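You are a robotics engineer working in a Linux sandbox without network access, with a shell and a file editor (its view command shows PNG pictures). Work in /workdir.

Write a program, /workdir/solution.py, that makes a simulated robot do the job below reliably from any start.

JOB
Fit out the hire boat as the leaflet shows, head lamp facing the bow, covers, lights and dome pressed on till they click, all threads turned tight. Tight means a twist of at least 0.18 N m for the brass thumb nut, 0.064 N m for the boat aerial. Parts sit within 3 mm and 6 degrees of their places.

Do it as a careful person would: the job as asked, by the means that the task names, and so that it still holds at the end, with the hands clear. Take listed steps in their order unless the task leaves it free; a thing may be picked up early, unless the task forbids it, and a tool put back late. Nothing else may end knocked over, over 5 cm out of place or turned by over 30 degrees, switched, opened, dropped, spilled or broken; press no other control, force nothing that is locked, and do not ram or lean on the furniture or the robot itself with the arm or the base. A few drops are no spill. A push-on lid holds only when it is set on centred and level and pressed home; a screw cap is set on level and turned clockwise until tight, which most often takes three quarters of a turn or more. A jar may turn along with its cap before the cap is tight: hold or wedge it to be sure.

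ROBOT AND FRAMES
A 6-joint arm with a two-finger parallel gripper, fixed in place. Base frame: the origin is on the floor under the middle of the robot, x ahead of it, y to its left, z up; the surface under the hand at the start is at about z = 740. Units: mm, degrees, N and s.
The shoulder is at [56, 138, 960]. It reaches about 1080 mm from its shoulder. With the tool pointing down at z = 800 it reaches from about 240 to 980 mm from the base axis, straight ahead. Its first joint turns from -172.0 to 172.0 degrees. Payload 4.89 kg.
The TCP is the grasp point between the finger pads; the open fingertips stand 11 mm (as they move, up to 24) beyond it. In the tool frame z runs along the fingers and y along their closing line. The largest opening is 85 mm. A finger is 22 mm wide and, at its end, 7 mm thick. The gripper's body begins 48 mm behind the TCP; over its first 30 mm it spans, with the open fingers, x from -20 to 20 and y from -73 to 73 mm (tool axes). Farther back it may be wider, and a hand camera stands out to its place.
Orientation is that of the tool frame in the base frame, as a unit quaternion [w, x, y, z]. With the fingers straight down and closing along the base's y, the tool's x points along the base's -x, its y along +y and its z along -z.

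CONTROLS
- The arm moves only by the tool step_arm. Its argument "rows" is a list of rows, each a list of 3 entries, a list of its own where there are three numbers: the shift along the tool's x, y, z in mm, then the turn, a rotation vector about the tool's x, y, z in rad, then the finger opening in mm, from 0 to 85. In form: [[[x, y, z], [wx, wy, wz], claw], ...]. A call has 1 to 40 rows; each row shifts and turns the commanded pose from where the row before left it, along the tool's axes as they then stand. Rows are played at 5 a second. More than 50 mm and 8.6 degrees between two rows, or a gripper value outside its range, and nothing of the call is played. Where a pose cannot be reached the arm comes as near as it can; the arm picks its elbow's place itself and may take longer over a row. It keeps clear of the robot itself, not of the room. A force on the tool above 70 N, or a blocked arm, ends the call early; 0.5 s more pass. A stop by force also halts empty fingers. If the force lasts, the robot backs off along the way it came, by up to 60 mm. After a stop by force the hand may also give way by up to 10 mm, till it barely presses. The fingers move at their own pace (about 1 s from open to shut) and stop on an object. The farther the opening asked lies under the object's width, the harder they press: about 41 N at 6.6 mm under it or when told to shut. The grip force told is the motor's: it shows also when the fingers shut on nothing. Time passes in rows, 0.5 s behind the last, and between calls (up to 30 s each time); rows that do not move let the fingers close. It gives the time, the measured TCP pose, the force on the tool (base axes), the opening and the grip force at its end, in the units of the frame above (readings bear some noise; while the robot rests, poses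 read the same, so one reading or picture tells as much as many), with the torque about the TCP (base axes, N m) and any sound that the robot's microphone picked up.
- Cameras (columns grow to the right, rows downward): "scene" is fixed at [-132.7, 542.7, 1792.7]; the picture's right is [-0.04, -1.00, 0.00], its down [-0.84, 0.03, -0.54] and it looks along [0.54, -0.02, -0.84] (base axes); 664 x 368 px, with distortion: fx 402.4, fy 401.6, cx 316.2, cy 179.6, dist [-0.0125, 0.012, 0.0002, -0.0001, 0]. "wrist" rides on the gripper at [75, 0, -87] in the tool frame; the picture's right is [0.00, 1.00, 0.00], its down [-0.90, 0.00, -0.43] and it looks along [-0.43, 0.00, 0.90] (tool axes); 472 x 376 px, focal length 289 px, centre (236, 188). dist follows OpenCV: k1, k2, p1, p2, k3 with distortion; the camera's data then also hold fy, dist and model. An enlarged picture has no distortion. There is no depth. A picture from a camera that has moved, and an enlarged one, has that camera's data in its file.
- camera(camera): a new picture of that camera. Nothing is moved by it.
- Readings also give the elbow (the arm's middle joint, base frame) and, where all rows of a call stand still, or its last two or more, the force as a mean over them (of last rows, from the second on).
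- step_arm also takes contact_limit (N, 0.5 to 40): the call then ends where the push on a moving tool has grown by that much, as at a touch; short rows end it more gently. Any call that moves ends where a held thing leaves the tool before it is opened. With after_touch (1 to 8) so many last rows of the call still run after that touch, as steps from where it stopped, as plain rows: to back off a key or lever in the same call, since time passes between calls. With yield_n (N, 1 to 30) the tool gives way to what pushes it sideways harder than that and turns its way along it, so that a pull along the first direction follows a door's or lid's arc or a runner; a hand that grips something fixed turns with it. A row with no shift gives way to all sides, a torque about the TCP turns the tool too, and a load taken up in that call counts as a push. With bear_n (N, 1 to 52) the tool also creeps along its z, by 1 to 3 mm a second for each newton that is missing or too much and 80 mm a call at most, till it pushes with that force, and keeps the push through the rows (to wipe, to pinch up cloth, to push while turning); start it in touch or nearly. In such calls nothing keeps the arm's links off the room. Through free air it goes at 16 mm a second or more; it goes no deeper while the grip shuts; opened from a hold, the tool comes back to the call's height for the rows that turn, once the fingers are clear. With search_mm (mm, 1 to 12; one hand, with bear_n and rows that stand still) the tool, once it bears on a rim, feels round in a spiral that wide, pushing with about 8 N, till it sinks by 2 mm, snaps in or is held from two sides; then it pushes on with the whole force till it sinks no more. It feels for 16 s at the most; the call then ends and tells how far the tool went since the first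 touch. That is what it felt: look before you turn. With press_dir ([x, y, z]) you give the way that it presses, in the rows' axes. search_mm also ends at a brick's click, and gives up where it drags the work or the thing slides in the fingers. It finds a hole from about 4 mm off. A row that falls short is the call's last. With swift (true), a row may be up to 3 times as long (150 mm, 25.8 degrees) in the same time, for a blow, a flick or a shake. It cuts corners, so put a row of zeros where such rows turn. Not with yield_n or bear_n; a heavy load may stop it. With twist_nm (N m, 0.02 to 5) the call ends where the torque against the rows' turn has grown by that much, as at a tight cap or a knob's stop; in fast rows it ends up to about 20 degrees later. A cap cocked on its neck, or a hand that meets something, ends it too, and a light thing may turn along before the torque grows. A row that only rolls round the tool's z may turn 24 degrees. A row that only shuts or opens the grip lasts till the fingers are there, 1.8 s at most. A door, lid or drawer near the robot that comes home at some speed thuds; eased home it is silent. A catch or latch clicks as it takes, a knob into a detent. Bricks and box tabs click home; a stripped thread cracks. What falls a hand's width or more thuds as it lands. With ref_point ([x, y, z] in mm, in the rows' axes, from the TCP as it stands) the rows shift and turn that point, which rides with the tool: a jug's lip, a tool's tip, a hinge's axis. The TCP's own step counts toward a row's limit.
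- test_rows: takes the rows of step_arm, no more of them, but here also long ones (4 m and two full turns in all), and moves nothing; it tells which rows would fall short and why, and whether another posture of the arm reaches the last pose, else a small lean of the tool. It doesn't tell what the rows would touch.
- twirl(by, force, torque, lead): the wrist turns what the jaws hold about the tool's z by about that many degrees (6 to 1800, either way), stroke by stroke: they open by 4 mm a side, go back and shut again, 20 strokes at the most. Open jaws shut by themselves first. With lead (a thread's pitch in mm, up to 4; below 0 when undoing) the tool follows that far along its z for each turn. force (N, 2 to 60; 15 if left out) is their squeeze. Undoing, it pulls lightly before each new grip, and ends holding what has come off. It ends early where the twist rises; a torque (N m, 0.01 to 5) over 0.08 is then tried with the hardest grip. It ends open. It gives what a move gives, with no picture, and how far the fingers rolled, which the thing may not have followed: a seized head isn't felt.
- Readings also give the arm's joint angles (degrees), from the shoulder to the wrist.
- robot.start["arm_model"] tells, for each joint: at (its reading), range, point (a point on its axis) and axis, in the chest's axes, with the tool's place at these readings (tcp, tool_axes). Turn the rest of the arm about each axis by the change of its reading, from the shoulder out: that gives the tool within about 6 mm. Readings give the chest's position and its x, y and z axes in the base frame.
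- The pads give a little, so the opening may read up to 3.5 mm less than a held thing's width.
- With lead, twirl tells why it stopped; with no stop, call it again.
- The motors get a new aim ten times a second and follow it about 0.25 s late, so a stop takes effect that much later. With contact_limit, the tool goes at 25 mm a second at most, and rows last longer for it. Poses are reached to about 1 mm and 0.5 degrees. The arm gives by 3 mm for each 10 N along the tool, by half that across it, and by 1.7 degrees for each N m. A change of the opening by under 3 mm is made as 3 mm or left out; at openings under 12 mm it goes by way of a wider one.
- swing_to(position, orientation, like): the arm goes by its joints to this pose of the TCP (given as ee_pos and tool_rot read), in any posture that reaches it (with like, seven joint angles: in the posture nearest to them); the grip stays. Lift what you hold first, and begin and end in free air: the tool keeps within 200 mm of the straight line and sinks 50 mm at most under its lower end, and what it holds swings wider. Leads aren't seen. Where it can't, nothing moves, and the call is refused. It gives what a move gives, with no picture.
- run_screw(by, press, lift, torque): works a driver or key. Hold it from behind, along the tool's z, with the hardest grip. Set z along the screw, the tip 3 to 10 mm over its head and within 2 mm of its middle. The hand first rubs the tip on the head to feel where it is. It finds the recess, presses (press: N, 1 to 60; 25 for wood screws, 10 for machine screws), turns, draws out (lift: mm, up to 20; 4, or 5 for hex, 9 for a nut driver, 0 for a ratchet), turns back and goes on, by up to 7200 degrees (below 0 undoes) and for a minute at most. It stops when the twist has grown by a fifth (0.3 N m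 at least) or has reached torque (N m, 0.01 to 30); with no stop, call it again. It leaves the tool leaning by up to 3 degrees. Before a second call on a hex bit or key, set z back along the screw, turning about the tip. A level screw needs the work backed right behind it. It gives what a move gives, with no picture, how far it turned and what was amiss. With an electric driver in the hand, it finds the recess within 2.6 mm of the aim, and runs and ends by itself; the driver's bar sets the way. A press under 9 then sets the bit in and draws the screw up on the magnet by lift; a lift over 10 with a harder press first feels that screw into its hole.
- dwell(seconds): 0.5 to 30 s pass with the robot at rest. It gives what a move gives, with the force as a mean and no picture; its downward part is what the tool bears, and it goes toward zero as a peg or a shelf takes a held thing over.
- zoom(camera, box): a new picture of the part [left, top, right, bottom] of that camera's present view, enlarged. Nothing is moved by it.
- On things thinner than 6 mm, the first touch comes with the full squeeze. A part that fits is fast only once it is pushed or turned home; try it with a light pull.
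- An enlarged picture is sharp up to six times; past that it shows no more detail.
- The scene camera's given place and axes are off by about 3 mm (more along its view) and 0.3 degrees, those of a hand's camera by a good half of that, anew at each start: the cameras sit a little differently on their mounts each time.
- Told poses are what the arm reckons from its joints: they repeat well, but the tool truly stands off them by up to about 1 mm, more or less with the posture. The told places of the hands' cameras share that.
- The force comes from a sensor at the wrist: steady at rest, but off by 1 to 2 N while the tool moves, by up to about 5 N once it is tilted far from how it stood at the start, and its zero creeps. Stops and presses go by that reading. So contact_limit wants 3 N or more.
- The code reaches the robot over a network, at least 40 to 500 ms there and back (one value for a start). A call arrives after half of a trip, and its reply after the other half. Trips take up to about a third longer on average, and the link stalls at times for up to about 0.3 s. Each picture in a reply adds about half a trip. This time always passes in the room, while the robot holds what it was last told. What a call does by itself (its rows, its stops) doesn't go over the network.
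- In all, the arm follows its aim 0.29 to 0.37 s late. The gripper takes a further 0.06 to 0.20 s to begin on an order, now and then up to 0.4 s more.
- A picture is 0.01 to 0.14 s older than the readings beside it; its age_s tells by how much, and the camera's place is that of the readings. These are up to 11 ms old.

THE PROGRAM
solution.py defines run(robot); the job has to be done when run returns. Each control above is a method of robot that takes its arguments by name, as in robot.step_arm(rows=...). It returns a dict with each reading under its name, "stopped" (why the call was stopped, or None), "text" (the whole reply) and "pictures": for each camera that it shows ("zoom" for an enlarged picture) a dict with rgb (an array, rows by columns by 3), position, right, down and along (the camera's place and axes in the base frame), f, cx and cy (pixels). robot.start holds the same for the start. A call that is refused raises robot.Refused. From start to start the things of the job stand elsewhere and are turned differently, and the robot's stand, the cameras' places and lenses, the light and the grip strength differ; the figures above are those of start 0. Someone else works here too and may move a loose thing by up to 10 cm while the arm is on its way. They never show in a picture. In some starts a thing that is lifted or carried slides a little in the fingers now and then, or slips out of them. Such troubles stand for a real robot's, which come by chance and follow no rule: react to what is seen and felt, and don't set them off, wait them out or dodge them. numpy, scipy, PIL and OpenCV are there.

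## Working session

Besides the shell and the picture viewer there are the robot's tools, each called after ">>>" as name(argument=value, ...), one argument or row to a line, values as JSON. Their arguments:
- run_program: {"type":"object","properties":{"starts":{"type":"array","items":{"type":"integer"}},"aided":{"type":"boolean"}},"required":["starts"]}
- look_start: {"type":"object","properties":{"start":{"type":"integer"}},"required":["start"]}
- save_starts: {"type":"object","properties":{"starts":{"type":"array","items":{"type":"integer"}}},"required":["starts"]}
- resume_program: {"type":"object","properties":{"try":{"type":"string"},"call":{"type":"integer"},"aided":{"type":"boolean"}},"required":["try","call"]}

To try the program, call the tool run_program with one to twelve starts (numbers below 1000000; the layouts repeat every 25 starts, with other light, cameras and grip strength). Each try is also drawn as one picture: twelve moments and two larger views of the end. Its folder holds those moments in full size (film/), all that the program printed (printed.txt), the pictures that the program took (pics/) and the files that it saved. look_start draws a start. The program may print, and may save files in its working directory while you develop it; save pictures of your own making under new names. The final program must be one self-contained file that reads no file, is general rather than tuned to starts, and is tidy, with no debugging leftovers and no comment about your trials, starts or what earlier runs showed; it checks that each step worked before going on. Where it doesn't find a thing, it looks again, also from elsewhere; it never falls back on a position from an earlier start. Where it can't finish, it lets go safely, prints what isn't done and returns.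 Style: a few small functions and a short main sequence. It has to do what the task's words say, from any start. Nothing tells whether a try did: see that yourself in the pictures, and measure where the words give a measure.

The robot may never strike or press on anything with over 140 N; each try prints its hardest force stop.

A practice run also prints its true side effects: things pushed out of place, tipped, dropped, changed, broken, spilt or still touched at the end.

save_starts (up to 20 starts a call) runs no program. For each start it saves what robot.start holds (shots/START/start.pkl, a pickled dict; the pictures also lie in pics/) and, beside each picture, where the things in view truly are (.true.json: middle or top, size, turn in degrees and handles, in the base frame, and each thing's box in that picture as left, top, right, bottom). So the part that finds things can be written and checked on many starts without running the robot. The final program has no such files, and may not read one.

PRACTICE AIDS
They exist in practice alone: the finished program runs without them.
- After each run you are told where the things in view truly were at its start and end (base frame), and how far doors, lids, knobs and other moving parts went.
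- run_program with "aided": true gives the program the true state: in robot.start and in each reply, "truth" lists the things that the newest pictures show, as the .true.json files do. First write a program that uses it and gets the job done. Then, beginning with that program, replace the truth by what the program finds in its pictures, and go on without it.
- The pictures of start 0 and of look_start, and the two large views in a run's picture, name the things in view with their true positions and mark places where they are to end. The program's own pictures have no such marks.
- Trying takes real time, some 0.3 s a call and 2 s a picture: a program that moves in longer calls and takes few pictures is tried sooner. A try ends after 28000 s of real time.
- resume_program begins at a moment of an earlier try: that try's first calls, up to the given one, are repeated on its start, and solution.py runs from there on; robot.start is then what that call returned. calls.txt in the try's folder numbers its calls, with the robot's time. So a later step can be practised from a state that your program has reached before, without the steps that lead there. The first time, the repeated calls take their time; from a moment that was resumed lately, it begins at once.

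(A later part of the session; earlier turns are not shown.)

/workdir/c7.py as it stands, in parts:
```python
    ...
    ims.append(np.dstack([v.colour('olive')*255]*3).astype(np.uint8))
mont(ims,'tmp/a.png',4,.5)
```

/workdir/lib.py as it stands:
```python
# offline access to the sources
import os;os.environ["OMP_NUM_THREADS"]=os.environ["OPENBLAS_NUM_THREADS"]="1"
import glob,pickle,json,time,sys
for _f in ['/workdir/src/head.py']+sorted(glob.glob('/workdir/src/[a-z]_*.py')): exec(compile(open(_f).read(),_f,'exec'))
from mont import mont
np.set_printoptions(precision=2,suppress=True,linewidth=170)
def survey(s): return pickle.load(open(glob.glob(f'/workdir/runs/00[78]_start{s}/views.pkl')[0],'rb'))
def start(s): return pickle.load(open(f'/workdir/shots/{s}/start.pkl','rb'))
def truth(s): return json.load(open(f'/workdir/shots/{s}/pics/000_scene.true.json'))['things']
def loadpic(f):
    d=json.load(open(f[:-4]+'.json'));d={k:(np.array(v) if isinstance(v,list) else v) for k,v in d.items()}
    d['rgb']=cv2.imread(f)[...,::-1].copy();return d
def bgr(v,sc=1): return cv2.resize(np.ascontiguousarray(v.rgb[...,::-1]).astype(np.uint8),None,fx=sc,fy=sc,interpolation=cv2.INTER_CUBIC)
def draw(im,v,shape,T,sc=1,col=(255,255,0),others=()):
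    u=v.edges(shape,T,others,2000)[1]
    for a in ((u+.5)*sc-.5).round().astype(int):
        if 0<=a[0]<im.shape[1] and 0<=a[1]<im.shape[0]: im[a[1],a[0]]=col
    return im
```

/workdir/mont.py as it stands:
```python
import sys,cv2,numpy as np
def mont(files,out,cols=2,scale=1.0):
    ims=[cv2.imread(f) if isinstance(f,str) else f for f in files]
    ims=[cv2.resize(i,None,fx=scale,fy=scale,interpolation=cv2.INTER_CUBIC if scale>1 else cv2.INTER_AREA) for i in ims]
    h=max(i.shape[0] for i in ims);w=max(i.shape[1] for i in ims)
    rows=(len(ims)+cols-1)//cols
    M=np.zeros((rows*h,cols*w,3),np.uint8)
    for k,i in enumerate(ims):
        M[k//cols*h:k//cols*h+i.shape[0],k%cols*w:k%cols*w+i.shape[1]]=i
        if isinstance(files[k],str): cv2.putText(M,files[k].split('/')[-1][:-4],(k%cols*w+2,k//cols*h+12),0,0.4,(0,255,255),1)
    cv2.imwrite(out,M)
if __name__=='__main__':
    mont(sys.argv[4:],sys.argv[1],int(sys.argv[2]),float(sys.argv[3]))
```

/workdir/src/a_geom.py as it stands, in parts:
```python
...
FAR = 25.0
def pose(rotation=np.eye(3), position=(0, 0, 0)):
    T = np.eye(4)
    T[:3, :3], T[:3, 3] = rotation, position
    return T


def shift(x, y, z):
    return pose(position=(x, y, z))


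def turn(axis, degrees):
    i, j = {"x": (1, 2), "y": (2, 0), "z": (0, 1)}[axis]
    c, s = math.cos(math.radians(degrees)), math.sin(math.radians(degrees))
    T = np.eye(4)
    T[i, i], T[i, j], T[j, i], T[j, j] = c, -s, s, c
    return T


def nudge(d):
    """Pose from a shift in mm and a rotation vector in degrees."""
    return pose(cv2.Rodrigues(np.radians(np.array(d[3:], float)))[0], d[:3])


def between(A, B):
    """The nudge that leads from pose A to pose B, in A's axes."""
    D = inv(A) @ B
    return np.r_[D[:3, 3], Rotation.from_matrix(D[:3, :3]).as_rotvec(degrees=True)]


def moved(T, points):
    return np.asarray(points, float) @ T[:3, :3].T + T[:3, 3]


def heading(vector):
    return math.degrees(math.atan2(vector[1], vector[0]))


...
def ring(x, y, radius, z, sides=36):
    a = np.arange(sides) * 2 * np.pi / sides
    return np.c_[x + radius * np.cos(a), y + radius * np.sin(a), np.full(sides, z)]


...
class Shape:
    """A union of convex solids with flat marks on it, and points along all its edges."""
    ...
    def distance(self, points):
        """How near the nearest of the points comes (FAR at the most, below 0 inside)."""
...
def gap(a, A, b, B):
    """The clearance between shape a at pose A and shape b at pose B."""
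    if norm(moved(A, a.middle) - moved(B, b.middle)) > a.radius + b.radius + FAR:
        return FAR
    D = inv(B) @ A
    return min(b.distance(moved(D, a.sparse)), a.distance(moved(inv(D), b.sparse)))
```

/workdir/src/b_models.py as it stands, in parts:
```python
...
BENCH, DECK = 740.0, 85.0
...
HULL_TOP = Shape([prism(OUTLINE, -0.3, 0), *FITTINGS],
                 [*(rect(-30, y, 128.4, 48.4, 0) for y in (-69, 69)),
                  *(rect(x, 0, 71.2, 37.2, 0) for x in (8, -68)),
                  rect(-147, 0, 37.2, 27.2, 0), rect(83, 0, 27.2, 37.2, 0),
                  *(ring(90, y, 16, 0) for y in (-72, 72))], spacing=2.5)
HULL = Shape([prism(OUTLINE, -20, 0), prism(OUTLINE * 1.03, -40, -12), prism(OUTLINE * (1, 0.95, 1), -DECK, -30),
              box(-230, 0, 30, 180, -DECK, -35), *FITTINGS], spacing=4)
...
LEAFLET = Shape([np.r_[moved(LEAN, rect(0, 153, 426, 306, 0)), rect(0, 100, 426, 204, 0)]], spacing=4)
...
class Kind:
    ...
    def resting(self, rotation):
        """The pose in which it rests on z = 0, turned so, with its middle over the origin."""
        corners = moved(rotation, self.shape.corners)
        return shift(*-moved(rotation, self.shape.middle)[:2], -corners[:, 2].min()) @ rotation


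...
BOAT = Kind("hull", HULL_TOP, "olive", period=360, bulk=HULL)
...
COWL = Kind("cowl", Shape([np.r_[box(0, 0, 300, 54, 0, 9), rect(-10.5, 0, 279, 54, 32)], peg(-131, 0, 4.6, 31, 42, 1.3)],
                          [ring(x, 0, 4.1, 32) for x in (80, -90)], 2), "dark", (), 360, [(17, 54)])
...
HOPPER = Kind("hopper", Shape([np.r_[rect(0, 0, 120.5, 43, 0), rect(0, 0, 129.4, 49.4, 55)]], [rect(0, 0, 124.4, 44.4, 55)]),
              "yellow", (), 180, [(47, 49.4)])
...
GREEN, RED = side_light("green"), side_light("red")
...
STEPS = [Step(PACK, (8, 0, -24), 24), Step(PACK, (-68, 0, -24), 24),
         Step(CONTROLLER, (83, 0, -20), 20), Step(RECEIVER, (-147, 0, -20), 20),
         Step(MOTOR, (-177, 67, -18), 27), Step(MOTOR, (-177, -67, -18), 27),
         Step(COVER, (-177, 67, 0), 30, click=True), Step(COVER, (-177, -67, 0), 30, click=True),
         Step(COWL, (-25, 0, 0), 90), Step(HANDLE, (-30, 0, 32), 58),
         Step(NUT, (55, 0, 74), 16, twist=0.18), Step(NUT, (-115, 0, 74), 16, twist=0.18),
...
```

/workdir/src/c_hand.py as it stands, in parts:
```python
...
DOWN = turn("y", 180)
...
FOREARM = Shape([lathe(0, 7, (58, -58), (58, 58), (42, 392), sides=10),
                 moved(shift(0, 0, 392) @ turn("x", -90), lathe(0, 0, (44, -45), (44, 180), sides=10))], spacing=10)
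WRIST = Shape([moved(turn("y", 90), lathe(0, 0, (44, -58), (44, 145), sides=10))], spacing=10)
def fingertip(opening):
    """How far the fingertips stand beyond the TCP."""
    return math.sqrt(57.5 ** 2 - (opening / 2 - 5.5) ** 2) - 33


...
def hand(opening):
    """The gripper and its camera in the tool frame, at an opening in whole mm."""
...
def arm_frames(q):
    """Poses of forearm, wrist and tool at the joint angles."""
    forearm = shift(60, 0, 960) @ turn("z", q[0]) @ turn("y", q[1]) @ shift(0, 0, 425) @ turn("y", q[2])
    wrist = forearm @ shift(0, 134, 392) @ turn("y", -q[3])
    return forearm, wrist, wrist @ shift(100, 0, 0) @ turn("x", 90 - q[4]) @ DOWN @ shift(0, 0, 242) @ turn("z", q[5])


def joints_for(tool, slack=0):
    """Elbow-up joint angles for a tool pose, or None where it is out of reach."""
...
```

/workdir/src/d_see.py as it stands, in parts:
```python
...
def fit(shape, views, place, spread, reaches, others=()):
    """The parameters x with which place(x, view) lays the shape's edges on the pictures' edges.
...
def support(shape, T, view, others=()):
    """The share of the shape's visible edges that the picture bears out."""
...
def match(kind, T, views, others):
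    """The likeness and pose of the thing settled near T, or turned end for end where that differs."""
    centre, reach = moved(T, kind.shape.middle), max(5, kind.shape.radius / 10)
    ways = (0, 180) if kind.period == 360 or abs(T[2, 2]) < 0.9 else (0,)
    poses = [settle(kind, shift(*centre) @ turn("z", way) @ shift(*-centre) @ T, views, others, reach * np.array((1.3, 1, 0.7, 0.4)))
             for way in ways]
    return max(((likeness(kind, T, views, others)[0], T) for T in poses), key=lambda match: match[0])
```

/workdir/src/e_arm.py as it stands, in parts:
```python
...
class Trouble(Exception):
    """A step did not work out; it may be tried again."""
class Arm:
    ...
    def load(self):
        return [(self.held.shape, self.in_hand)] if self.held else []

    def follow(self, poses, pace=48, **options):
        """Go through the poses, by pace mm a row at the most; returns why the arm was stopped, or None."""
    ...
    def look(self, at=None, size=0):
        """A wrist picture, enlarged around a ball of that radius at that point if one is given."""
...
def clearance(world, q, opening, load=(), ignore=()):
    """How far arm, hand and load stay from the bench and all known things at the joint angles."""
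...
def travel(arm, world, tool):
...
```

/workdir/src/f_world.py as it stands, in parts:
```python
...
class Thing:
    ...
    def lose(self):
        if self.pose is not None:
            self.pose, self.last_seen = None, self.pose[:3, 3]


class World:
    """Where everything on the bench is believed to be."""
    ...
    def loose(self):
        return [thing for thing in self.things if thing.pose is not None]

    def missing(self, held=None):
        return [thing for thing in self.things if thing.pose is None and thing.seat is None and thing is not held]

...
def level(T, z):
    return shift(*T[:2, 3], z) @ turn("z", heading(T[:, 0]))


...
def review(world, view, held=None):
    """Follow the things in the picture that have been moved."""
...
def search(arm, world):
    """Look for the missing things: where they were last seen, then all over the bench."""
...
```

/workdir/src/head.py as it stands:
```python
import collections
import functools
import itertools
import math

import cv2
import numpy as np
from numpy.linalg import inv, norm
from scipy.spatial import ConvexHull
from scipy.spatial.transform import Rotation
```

```bash
cd /workdir; cat > src/g_plan.py <<'E'
# ---------------------------------------------------------------- choosing grips

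Grip = collections.namedtuple("Grip", "cost tool width tilt")
STAND_OFF = 100


@functools.lru_cache(None)
def grips(kind):
    """The ways to hold such a thing, with the tool's pose in the thing's frame."""
    found = []
    for rank, (height, *widths) in enumerate(kind.grips):
        for bearing, tilt, depth, along in itertools.product(
                range(0, 360, 90 if kind.period else 15), range(-135, 136, 15), (13, 10, 7, 4, 0),
                (0, -25, 25) if kind.shape.high[0] > 60 else (0,)):
            side = bearing % 180 // 90 if kind.period else 0
            if side < len(widths):
                tool = (shift(along, 0, height) @ turn("z", bearing) @ turn("y", tilt) @ DOWN
                        @ shift(0, 0, depth - fingertip(widths[side])))
                found.append(Grip(13 - depth + 3 * side + 5 * rank + abs(along) / 3, tool, widths[side], abs(tilt)))
    return found


def crowding(world, tools, opening, load=(), ignore=()):
    """A cost that grows as the robot comes near things at these tool poses, endless where it can't be there."""
    nearest = FAR
    for tool in tools:
        q = joints_for(tool)
        nearest = -FAR if q is None else min(nearest, clearance(world, q, opening, load, ignore))
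        if nearest < 1.5:
            return math.inf
    return max(0, 5 - nearest) ** 2 + max(0, 10 - nearest) / 5


def cheapest(options, extra):
    """Of (cost, option) pairs the one that costs least with its extra cost added."""
    best = math.inf, None
    for cost, option in sorted(options, key=lambda pair: pair[0]):
        if cost + 2 > best[0]:
            break
        cost += extra(option)
        if cost < best[0]:
            best = cost, option
    return best


def lean(tool):
    return math.degrees(math.acos(min(1, -tool[2, 2])))


def backed(tool, *distances):
    return [tool @ shift(0, 0, -distance) for distance in distances]


def lifted(tool, *heights):
    return [shift(0, 0, height) @ tool for height in heights]


def placing(world, thing, in_hand, width, targets, hover):
    """The cost and the best of the (cost, pose) targets for setting down a thing that is held so."""
    def extra(target):
        tool = target @ inv(in_hand)
        cost = crowding(world, backed(tool, 0, 20, 50, 80), width + 7, ignore=[thing])
        cost = max(cost, crowding(world, [tool], width, ignore=[thing])) if cost < math.inf else cost
        return cost + crowding(world, lifted(tool, hover), width, [(thing.shape, in_hand)], [thing]) / 4 if cost < math.inf else cost
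    options = []
    for cost, target in targets:
        q = joints_for(target @ inv(in_hand)) if lean(target @ inv(in_hand)) < 62 else None
        if q is not None:
            options.append((cost + abs(q[5]) / 60, target))
    return cheapest(sorted(options, key=lambda pair: pair[0])[:60], extra)


def opening_for(world, thing, grip):
    """The cost and the opening with which the hand can come in for that grip."""
    tool = thing.pose @ grip.tool
    closed = crowding(world, lifted(tool, 0, 20), grip.width, ignore=[thing])
    options = [(cost, min(85, grip.width + play)) for cost, play in ((0, 20), (2, 12), (4, 7)) if closed < math.inf]
    return cheapest(options, lambda opening: max(closed, crowding(world, backed(tool, 0, 20, 50, STAND_OFF), opening)))


def choose_grip(arm, world, thing, targets, hover, most_tilt):
    """The best grip by which the thing can be taken and set down at one of the targets, or None."""
    options, placings = [], {}
    for grip in grips(thing.kind):
        tool = thing.pose @ grip.tool
        q = joints_for(tool) if grip.tilt <= most_tilt and lean(tool) < 62 and abs(tool[2, 1]) < 0.15 else None
        if q is not None:
            options.append((grip.cost + 0.5 * lean(tool) + abs(q[5] - arm.joints[5]) / 50, grip))

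    def extra(grip):
        key = (grip.tool[2].round(1).tobytes(), grip.width) if thing.kind.period == 0 else id(grip)
        cost = opening_for(world, thing, grip)[0] if placings.get(key, 0) < math.inf else math.inf
        if cost < math.inf and key not in placings:
            placings[key] = placing(world, thing, inv(grip.tool), grip.width, targets, hover)[0]
        return cost + placings.get(key, 0)
    return cheapest(options, extra)[1]


def seats(world, step):
    """The poses in which the step's part may be mounted."""
    return [(0, world.hull @ shift(*step.seat) @ turn("z", yaw)) for yaw in range(0, 360, step.kind.period or 15)]


def parking(world, thing, near, rotation):
    """Poses on free stretches of the bench from which the thing is easy to take again."""
    corners = [moved(T, shape.corners)[:, :2] for shape, T in ((HULL, world.hull), (LEAFLET, world.card))]
    ground = ConvexHull(np.vstack([*corners, *world.ground])).equations
    rest, bodies, targets = thing.kind.resting(rotation), world.bodies([thing]), []
    radius = norm(moved(rest, thing.shape.corners)[:, :2], axis=1).max()
    spots = [moved(world.area, (u, v, 0)) for u in range(-560, 561, 35) for v in range(-245, 246, 35)]
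    for place in sorted([np.r_[near[:2], BENCH], *spots], key=lambda place: norm(place - near)):
        if (ground @ np.r_[place[:2], 1]).max() < 5 and 330 < norm(place[:2] - (60, 0)) < 860 and len(targets) < 240:
            fence = ring(*place[:2], radius + 20, BENCH + 12, 12)
            free = min(shape.distance(moved(inv(T), np.r_[fence, fence + (0, 0, 60), [place + (0, 0, 12)]])) for shape, T in bodies)
            if free > 0:
                targets += [(norm(place - near) / 40 + (FAR - free) / 2, shift(*place) @ turn("z", yaw) @ rest) for yaw in range(0, 360, 30)]
    return targets
E
cat > src/h_work.py <<'E'
# ---------------------------------------------------------------- handling

def sighting(arm, kind, T):
    """An enlarged picture of a thing that is expected at that pose."""
    return arm.look(moved(T, kind.shape.middle), kind.shape.radius * 1.15 + 8)


def confirm(arm, world, thing):
    """Check from here that the thing and its neighbours are where they were seen, and sharpen its pose."""
    review(world, arm.look())
    if world.missing():
        raise Trouble("something has been moved")
    score, thing.pose = match(thing.kind, thing.pose, [sighting(arm, thing.kind, thing.pose)], world.bodies([thing]))
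    if score < 0.3:
        thing.lose()
        raise Trouble("it isn't where it was seen")


def pick(arm, world, thing, grip):
    """Take the thing by that grip and lift it."""
    arm.opening = opening_for(world, thing, grip)[1]
    travel(arm, world, *backed(thing.pose @ grip.tool, STAND_OFF))
    planned = thing.pose
    confirm(arm, world, thing)
    tool, (_, opening) = thing.pose @ grip.tool, opening_for(world, thing, grip)
    if opening is None or norm(between(planned, thing.pose)[:3]) > 25 or abs(between(planned, thing.pose)[3:]).max() > 25:
        raise Trouble("it lies otherwise than planned for")
    arm.opening, above = opening, arm.tool
    clear = min(STAND_OFF, moved(inv(tool), moved(thing.pose, thing.shape.corners))[:, 2].min() * -1 + fingertip(opening) + 12)
    if arm.follow(backed(tool, clear), pace=25) or arm.follow([tool], pace=5, contact_limit=5):
        arm.follow([*backed(arm.tool, clear), above], pace=25)
        raise Trouble("the fingers met something")
    arm.follow([tool])
    arm.grip(0)
    if abs(arm.width - grip.width + 1) > 3.5:
        arm.grip(opening)
        arm.follow([above], pace=25)
        raise Trouble("the fingers did not close on it")
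    arm.held, arm.in_hand, arm.held_width = thing, inv(arm.tool) @ thing.pose @ shift(0, 0, 0), arm.width
    arm.in_hand[1, 3] -= moved(arm.in_hand, thing.shape.middle)[1]
    thing.lose()
    arm.follow([[T for T in lifted(arm.tool, 0, 20, 40, 60) if joints_for(T, 3) is not None][-1]], pace=12)
    check_hold(arm)


def check_hold(arm):
    if arm.width < arm.held_width - 3:
        arm.held.last_seen, arm.held = np.r_[arm.tool[:2, 3], BENCH], None
        raise Trouble("it slipped out of the fingers")


def gauge(arm, world):
    """Measure in a picture how the thing sits in the fingers."""
    check_hold(arm)
    kind = arm.held.kind
    view = sighting(arm, kind, arm.tool @ arm.in_hand)
    pads = shift(0, 0, fingertip(arm.width) - 8)
    base = inv(pads) @ arm.in_hand
    x = fit(kind.shape, [view], lambda x, view: view.tool @ pads @ nudge(x) @ base, (4, 0.7, 3, 0.5, 5, 0.5), (4, 3, 2, 1.5, 1))
    arm.in_hand = pads @ nudge(x) @ base
    return view


def relocate(arm, world):
    """Fit the hull anew to a picture from here, which takes out the arm's own errors."""
    view, hull = arm.look(), level(world.hull, BENCH + DECK)
    others = world.bodies([BOAT]) + [(shape, view.tool @ T) for shape, T in arm.load()]
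    x = fit(HULL_TOP, [view], lambda x, _: hull @ nudge(x), (3, 3, 1, 0.2, 0.2, 1), (5, 3, 2, 1.5), others)
    world.hull = hull @ nudge(x)
    if support(HULL_TOP, world.hull, view, others) < 0.45:
        raise Trouble("the hull isn't where it was seen")


def let_go(arm, width):
    arm.held = None
    arm.grip(width + 7)
    arm.follow(backed(arm.tool, 25), pace=10)
    arm.follow(backed(arm.tool, 55))


def park(arm, world, width, rotations):
    """Set the held thing down on the bench, turned by the first of the rotations that works."""
    thing = arm.held
    for rotation in rotations:
        target = placing(world, thing, arm.in_hand, width, parking(world, thing, arm.tool[:3, 3], rotation), 30)[1]
        if target is not None:
            travel(arm, world, *lifted(target @ inv(arm.in_hand), 30))
            gauge(arm, world)
            tool = target @ inv(arm.in_hand)
            arm.follow(lifted(tool, 6), pace=10)
            arm.follow(lifted(tool, -5), pace=1, contact_limit=3)
            thing.pose = target
            return let_go(arm, width)
    raise Trouble("no place to set it down")


def align(arm, world, step, target, height):
    """Bring the held part to that height over its seat; returns the tool's pose with the part seated."""
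    seat = inv(world.hull) @ target
    for _ in range(3):
        gauge(arm, world)
        relocate(arm, world)
        tool = world.hull @ seat @ inv(arm.in_hand)
        error = between(arm.tool @ arm.in_hand, shift(0, 0, height) @ world.hull @ seat)
        arm.follow(lifted(tool, height), pace=10)
        if norm(error[:2]) < 0.5 and norm(error[3:]) < 0.7:
            break
    arm.follow(lifted(tool, height))
    return tool


def mount(arm, world, step, width):
    thing = arm.held
    target = placing(world, thing, arm.in_hand, width, seats(world, step), step.entry + 25)[1]
    if target is None:
        return park(arm, world, width, [np.eye(4)])
    travel(arm, world, *lifted(target @ inv(arm.in_hand), step.entry + 25))
    tool = align(arm, world, step, target, step.entry + 6)
    insert(arm, step, tool)
    thing.seat = inv(world.hull) @ target
    let_go(arm, width)


def fit_part(arm, world, step):
    """One try at a step; a part that can't go straight to its seat is first set down more handily."""
    search(arm, world)
    things = [thing for thing in world.loose() if thing.kind is step.kind]
    if not things:
        raise Trouble("it can't be found")
    for thing in things:
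        grip = choose_grip(arm, world, thing, seats(world, step), step.entry + 25, 0 if step.twist else 15)
        if grip:
            pick(arm, world, thing, grip)
            gauge(arm, world)
            return mount(arm, world, step, grip.width)
    for thing, rotation in itertools.product(things, (np.eye(4), turn("y", 90), turn("y", -90))):
        grip = choose_grip(arm, world, thing, parking(world, thing, thing.pose[:3, 3], rotation), 30, 135)
        if grip:
            pick(arm, world, thing, grip)
            gauge(arm, world)
            return park(arm, world, grip.width, [rotation])
    raise Trouble("no way to take it")
E
cat > p1.py <<'E'
from lib import *
class A: joints=np.zeros(6)
for s in map(int,sys.argv[1:]):
    w=World();w.hull,w.card,w.area,P=pickle.load(open(f'tmp/det{s}.pkl','rb'))
    for t,T in zip(w.things,P):
        t.pose=T
        if T is not None: w.ground.append(T[:2,3])
    out=[]
    for t,st in zip(w.things,STEPS):
        if t.pose is None: t.seat=shift(*st.seat);continue
        t0=time.time();g=choose_grip(A,w,t,seats(w,st),st.entry+25,0 if st.twist else 15);tag=''
        if not g:
            g=choose_grip(A,w,t,parking(w,t,t.pose[:3,3],np.eye(4)),30,135);tag='P'
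        if g: out.append(f'{t.kind.name.split()[-1][:3]}{tag} t{g.tilt} c{g.cost:.0f} o{opening_for(w,t,g)[1]-g.width:.0f}/{opening_for(w,t,g)[0]:.0f} {time.time()-t0:.0f}s')
        else: out.append(f'{t.kind.name} NONE {time.time()-t0:.0f}s')
        t.pose=None;t.seat=shift(*st.seat)
    print(s,'|'.join(out),flush=True)
E
(timeout 500 python3 p1.py 0 1 2  > tmp/o1.txt 2>&1 &  timeout 500 python3 p1.py 3 11 > tmp/o2.txt 2>&1; wait); cat tmp/o1.txt tmp/o2.txt
```

```text
0 pac t0 c6 o20/0 0s|pac t0 c6 o20/0 0s|con t0 c6 o20/1 0s|rec t0 c9 o20/2 1s|mot t0 c9 o20/0 1s|mot t0 c9 o20/0 1s|cov t0 c0 o20/0 1s|cov t0 c0 o20/0 1s|cow t0 c0 o12/4 0s|han t0 c0 o20/0 0s|nut t0 c6 o20/1 1s|nut t0 c6 o20/1 1s|aer t0 c0 o20/0 0s|hopP t0 c0 o20/0 2s|hopP t0 c0 o20/0 1s|lam t0 c0 o20/1 0s|green light NONE 1s|red light NONE 0s|domP t30 c13 o20/1 2s
1 pac t0 c6 o20/0 0s|pac t0 c6 o20/0 0s|con t0 c6 o20/0 0s|recP t30 c3 o20/0 0s|mot t0 c9 o20/0 1s|mot t0 c9 o20/0 1s|cov t0 c0 o20/0 1s|cov t0 c0 o20/0 1s|cowl NONE 1s|han t0 c0 o20/0 0s|nut t0 c6 o20/1 1s|nut t0 c6 o20/1 1s|aer t0 c0 o20/0 0s|hopP t0 c0 o20/0 2s|hopP t0 c0 o20/0 1s|lam t0 c0 o20/1 0s|green light NONE 1s|red light NONE 1s|dom t0 c6 o20/1 1s
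2 pac t0 c6 o20/0 0s|pac t0 c6 o20/0 0s|con t0 c6 o20/0 0s|rec t0 c6 o20/0 0s|mot t0 c9 o20/0 1s|mot t0 c9 o20/0 1s|cov t0 c0 o20/0 1s|cov t0 c0 o20/0 0s|cow t0 c3 o20/1 0s|han t0 c0 o20/0 0s|nut t0 c6 o20/1 1s|nut t0 c6 o20/1 1s|aer t0 c0 o20/0 0s|hopP t0 c8 o20/0 1s|hopP t0 c0 o20/0 1s|lamP t30 c6 o20/1 0s|ligP t60 c13 o20/1 1s|red light NONE 1s|dom t0 c6 o20/1 1s
3 pacP t45 c16 o15/1 0s|pac t0 c6 o20/0 0s|con t0 c6 o20/0 0s|rec t15 c9 o20/0 1s|mot t0 c9 o20/0 1s|mot t0 c9 o20/0 1s|cov t0 c0 o20/0 1s|cov t0 c3 o20/0 1s|cow t0 c3 o20/1 0s|han t0 c0 o20/0 0s|nut t0 c6 o20/1 1s|nut t0 c6 o20/1 1s|aer t0 c0 o20/0 0s|hopP t45 c8 o20/0 1s|hopP t0 c0 o20/0 2s|lamP t30 c3 o20/3 1s|ligP t60 c13 o20/1 1s|red light NONE 1s|dom t0 c6 o20/1 1s
11 power pack NONE 0s|pac t0 c6 o20/0 0s|con t0 c6 o20/0 0s|rec t0 c6 o20/0 0s|mot t0 c9 o20/0 1s|mot t0 c9 o20/0 1s|cov t0 c0 o20/0 1s|cov t0 c0 o20/0 0s|cowl NONE 1s|han t0 c0 o20/0 0s|nut t0 c6 o20/1 1s|nut t0 c6 o20/1 1s|aer t0 c0 o20/0 0s|hopP t0 c0 o20/0 2s|hopP t0 c0 o20/0 2s|lam t0 c0 o20/1 0s|green light NONE 1s|ligP t60 c13 o20/1 1s|dom t15 c9 o20/1 2s
```

```bash
cd /workdir; cat >> lib.py <<'E'
def world_of(s,upto=0):
    w=World();w.hull,w.card,w.area,P=pickle.load(open(f'/workdir/tmp/det{s}.pkl','rb'))
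    for i,(t,T) in enumerate(zip(w.things,P)):
        if T is not None: w.ground.append(T[:2,3])
        if i<upto: t.seat=shift(*STEPS[i].seat)
        else: t.pose=T
    return w
def why(w,tool,opening,ignore=()):
    q=joints_for(tool)
    if q is None: return 'reach'
    f,wr,tool=arm_frames(q);names={id(k.shape):k.name for k in globals().values() if isinstance(k,Kind)};names.update({id(HULL):'hull',id(LEAFLET):'leaflet',id(WALL):'wall',id(STAND):'stand'})
    B=[(f'hand{i}',Shape([so.corners],spacing=5),tool) for i,so in enumerate(hand(round(opening)).solids)]+[('wrist',WRIST,wr),('fore',FOREARM,f)]
    r=[(moved(T,sh.corners)[:,2].min()-BENCH,n,'bench') for n,sh,T in B]+[(gap(sh,T,*b),n,names[id(b[0])]) for n,sh,T in B for b in w.bodies(ignore)]
    return ' '.join(f'{n}-{m}:{d:.1f}' for d,n,m in sorted(r)[:3])
E
python3 - <<'E'
from lib import *
w=world_of(0,13);t=w.things[13]
for g in grips(HOPPER):
    if g.tilt==0 and g.cost in(0,6,9,13) and g.tool[0,0]>0:
        tool=w.hull@shift(*STEPS[13].seat)@g.tool;print('hop',g.cost,why(w,tool,56,[t]))
w=world_of(0,16);t=w.things[16]
for g in grips(GREEN):
    tool=t.pose@g.tool
    if g.cost in(9,13) and abs(tool[2,1])<.1 and lean(tool)<62 and g.tilt<70: print('light',g.cost,g.tilt,round(lean(tool)),why(w,tool,23,[t]),'|',why(w,tool,43))
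print(len(parking(w,t,t.pose[:3,3],np.eye(4))))
for s in (1,11):
    w=world_of(s,8);t=w.things[8]
    for g in grips(COWL):
        if g.tilt==0 and g.cost in(0,9): print('cowl',s,g.cost,why(w,t.pose@g.tool,61))
w=world_of(11,0);t=w.things[0];print(t.pose[:3,3],heading(t.pose[:,0]),heading(t.pose[:,3]-(60,0,0,0)))
E
```

```text
hop 0.0 hand2-handle:-5.9 hand0-cowl:-1.0 hand0-power pack:8.0
hop 6.0 hand2-handle:-4.4 hand0-cowl:-0.7 hand0-power pack:9.3
hop 9.0 hand2-handle:-3.6 hand0-cowl:1.0 hand0-power pack:11.5
hop 13.0 hand2-handle:-0.5 hand0-cowl:2.8 hand0-power pack:11.8
light 9.0 60 30 reach | reach
light 13.0 60 30 reach | reach
light 9.0 45 45 reach | reach
light 13.0 45 45 reach | reach
light 9.0 30 60 reach | reach
light 13.0 30 60 reach | reach
light 9.0 30 60 reach | reach
light 13.0 30 60 reach | reach
light 9.0 45 45 reach | reach
light 13.0 45 45 reach | reach
light 9.0 60 30 reach | reach
light 13.0 60 30 reach | reach
240
cowl 1 0.0 hand2-hull:-13.5 hand2-motor cover:1.6 hand0-cowl:3.5
cowl 1 9.0 hand2-hull:-11.6 hand2-motor cover:1.6 hand0-cowl:3.5
cowl 1 0.0 hand3-hull:-13.5 hand3-motor cover:1.6 hand0-cowl:3.5
cowl 1 9.0 hand3-hull:-11.6 hand3-motor cover:1.6 hand0-cowl:3.5
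cowl 11 0.0 hand2-hull:-14.7 hand0-cowl:3.5 hand1-cowl:3.5
cowl 11 9.0 hand2-hull:-12.8 hand1-cowl:3.5 hand0-cowl:3.5
cowl 11 0.0 hand3-hull:-14.7 hand1-cowl:3.5 hand0-cowl:3.5
cowl 11 9.0 hand3-hull:-12.8 hand0-cowl:3.5 hand1-cowl:3.5
[1093.31  261.82  740.  ] 153.19133105454006 14.21841945277396
```

```bash
cd /workdir; python3 - <<'E'
from lib import *
ims=[]
for s in range(12):
    w=world_of(s);im=np.full((330,640,3),255,np.uint8)
    px=lambda P:(moved(inv(w.area),P)[...,:2]*(.5,-.5)+(320,170)).round().astype(np.int32)
    for sh,T in w.bodies():
        if sh is WALL: continue
        for so in sh.solids: cv2.polylines(im,[cv2.convexHull(px(moved(T,so.corners)))],True,(0,0,0))
    for t in w.loose():
        if t.kind in (RED,GREEN): cv2.arrowedLine(im,tuple(px(moved(t.pose,(0,0,0))).tolist()),tuple(px(moved(t.pose,(0,0,70))).tolist()),(0,0,255))
    for r in (915,): cv2.circle(im,tuple(px(np.array([60,0,740.])).tolist()),r//2,(255,0,0))
    cv2.putText(im,str(s),(5,20),0,.7,(0,0,0));ims.append(im)
    c=inv(w.area)@w.things[8].pose;h=inv(w.area)@w.things[9].pose;print(s,c[:2,3],round(heading(c[:,0])),h[:2,3],round(heading(h[:,0])),moved(inv(w.area),(60,0,0))[:2])
mont(ims,'tmp/a.png',3)
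E
```

```text
0 [-135.5  -182.13] 178 [ 186.33 -192.26] -171 [ -58.   -652.04]
1 [-147.85 -161.82] 1 [ 126.08 -193.1 ] -154 [-121.16 -643.21]
2 [ -94.29 -195.24] -13 [ 223.92 -193.82] 171 [   8.58 -680.  ]
3 [-108.39 -218.59] 0 [ 151.94 -175.56] -153 [ -87.62 -710.18]
4 [-139.64 -180.1 ] -171 [ 199.36 -157.42] -175 [-186.08 -599.1 ]
5 [-117.85 -153.2 ] -1 [ 147.48 -190.3 ] -166 [-199.66 -659.8 ]
6 [-116.24 -177.18] 6 [ 150.49 -179.5 ] -165 [ -76.77 -535.97]
7 [-127.34 -223.73] -7 [ 188.85 -169.2 ] -173 [  21.02 -683.8 ]
8 [ -47.97 -160.46] -1 [ 163.27 -245.63] -177 [-171.24 -742.12]
9 [-123.69 -166.85] -176 [ 181.63 -163.01] -176 [ -40.48 -692.16]
10 [-276.74 -206.12] 178 [  14.13 -168.51] 166 [-185.89 -700.9 ]
11 [-100.85 -160.42] 1 [ 215.54 -152.31] -176 [ -54.28 -659.66]
```

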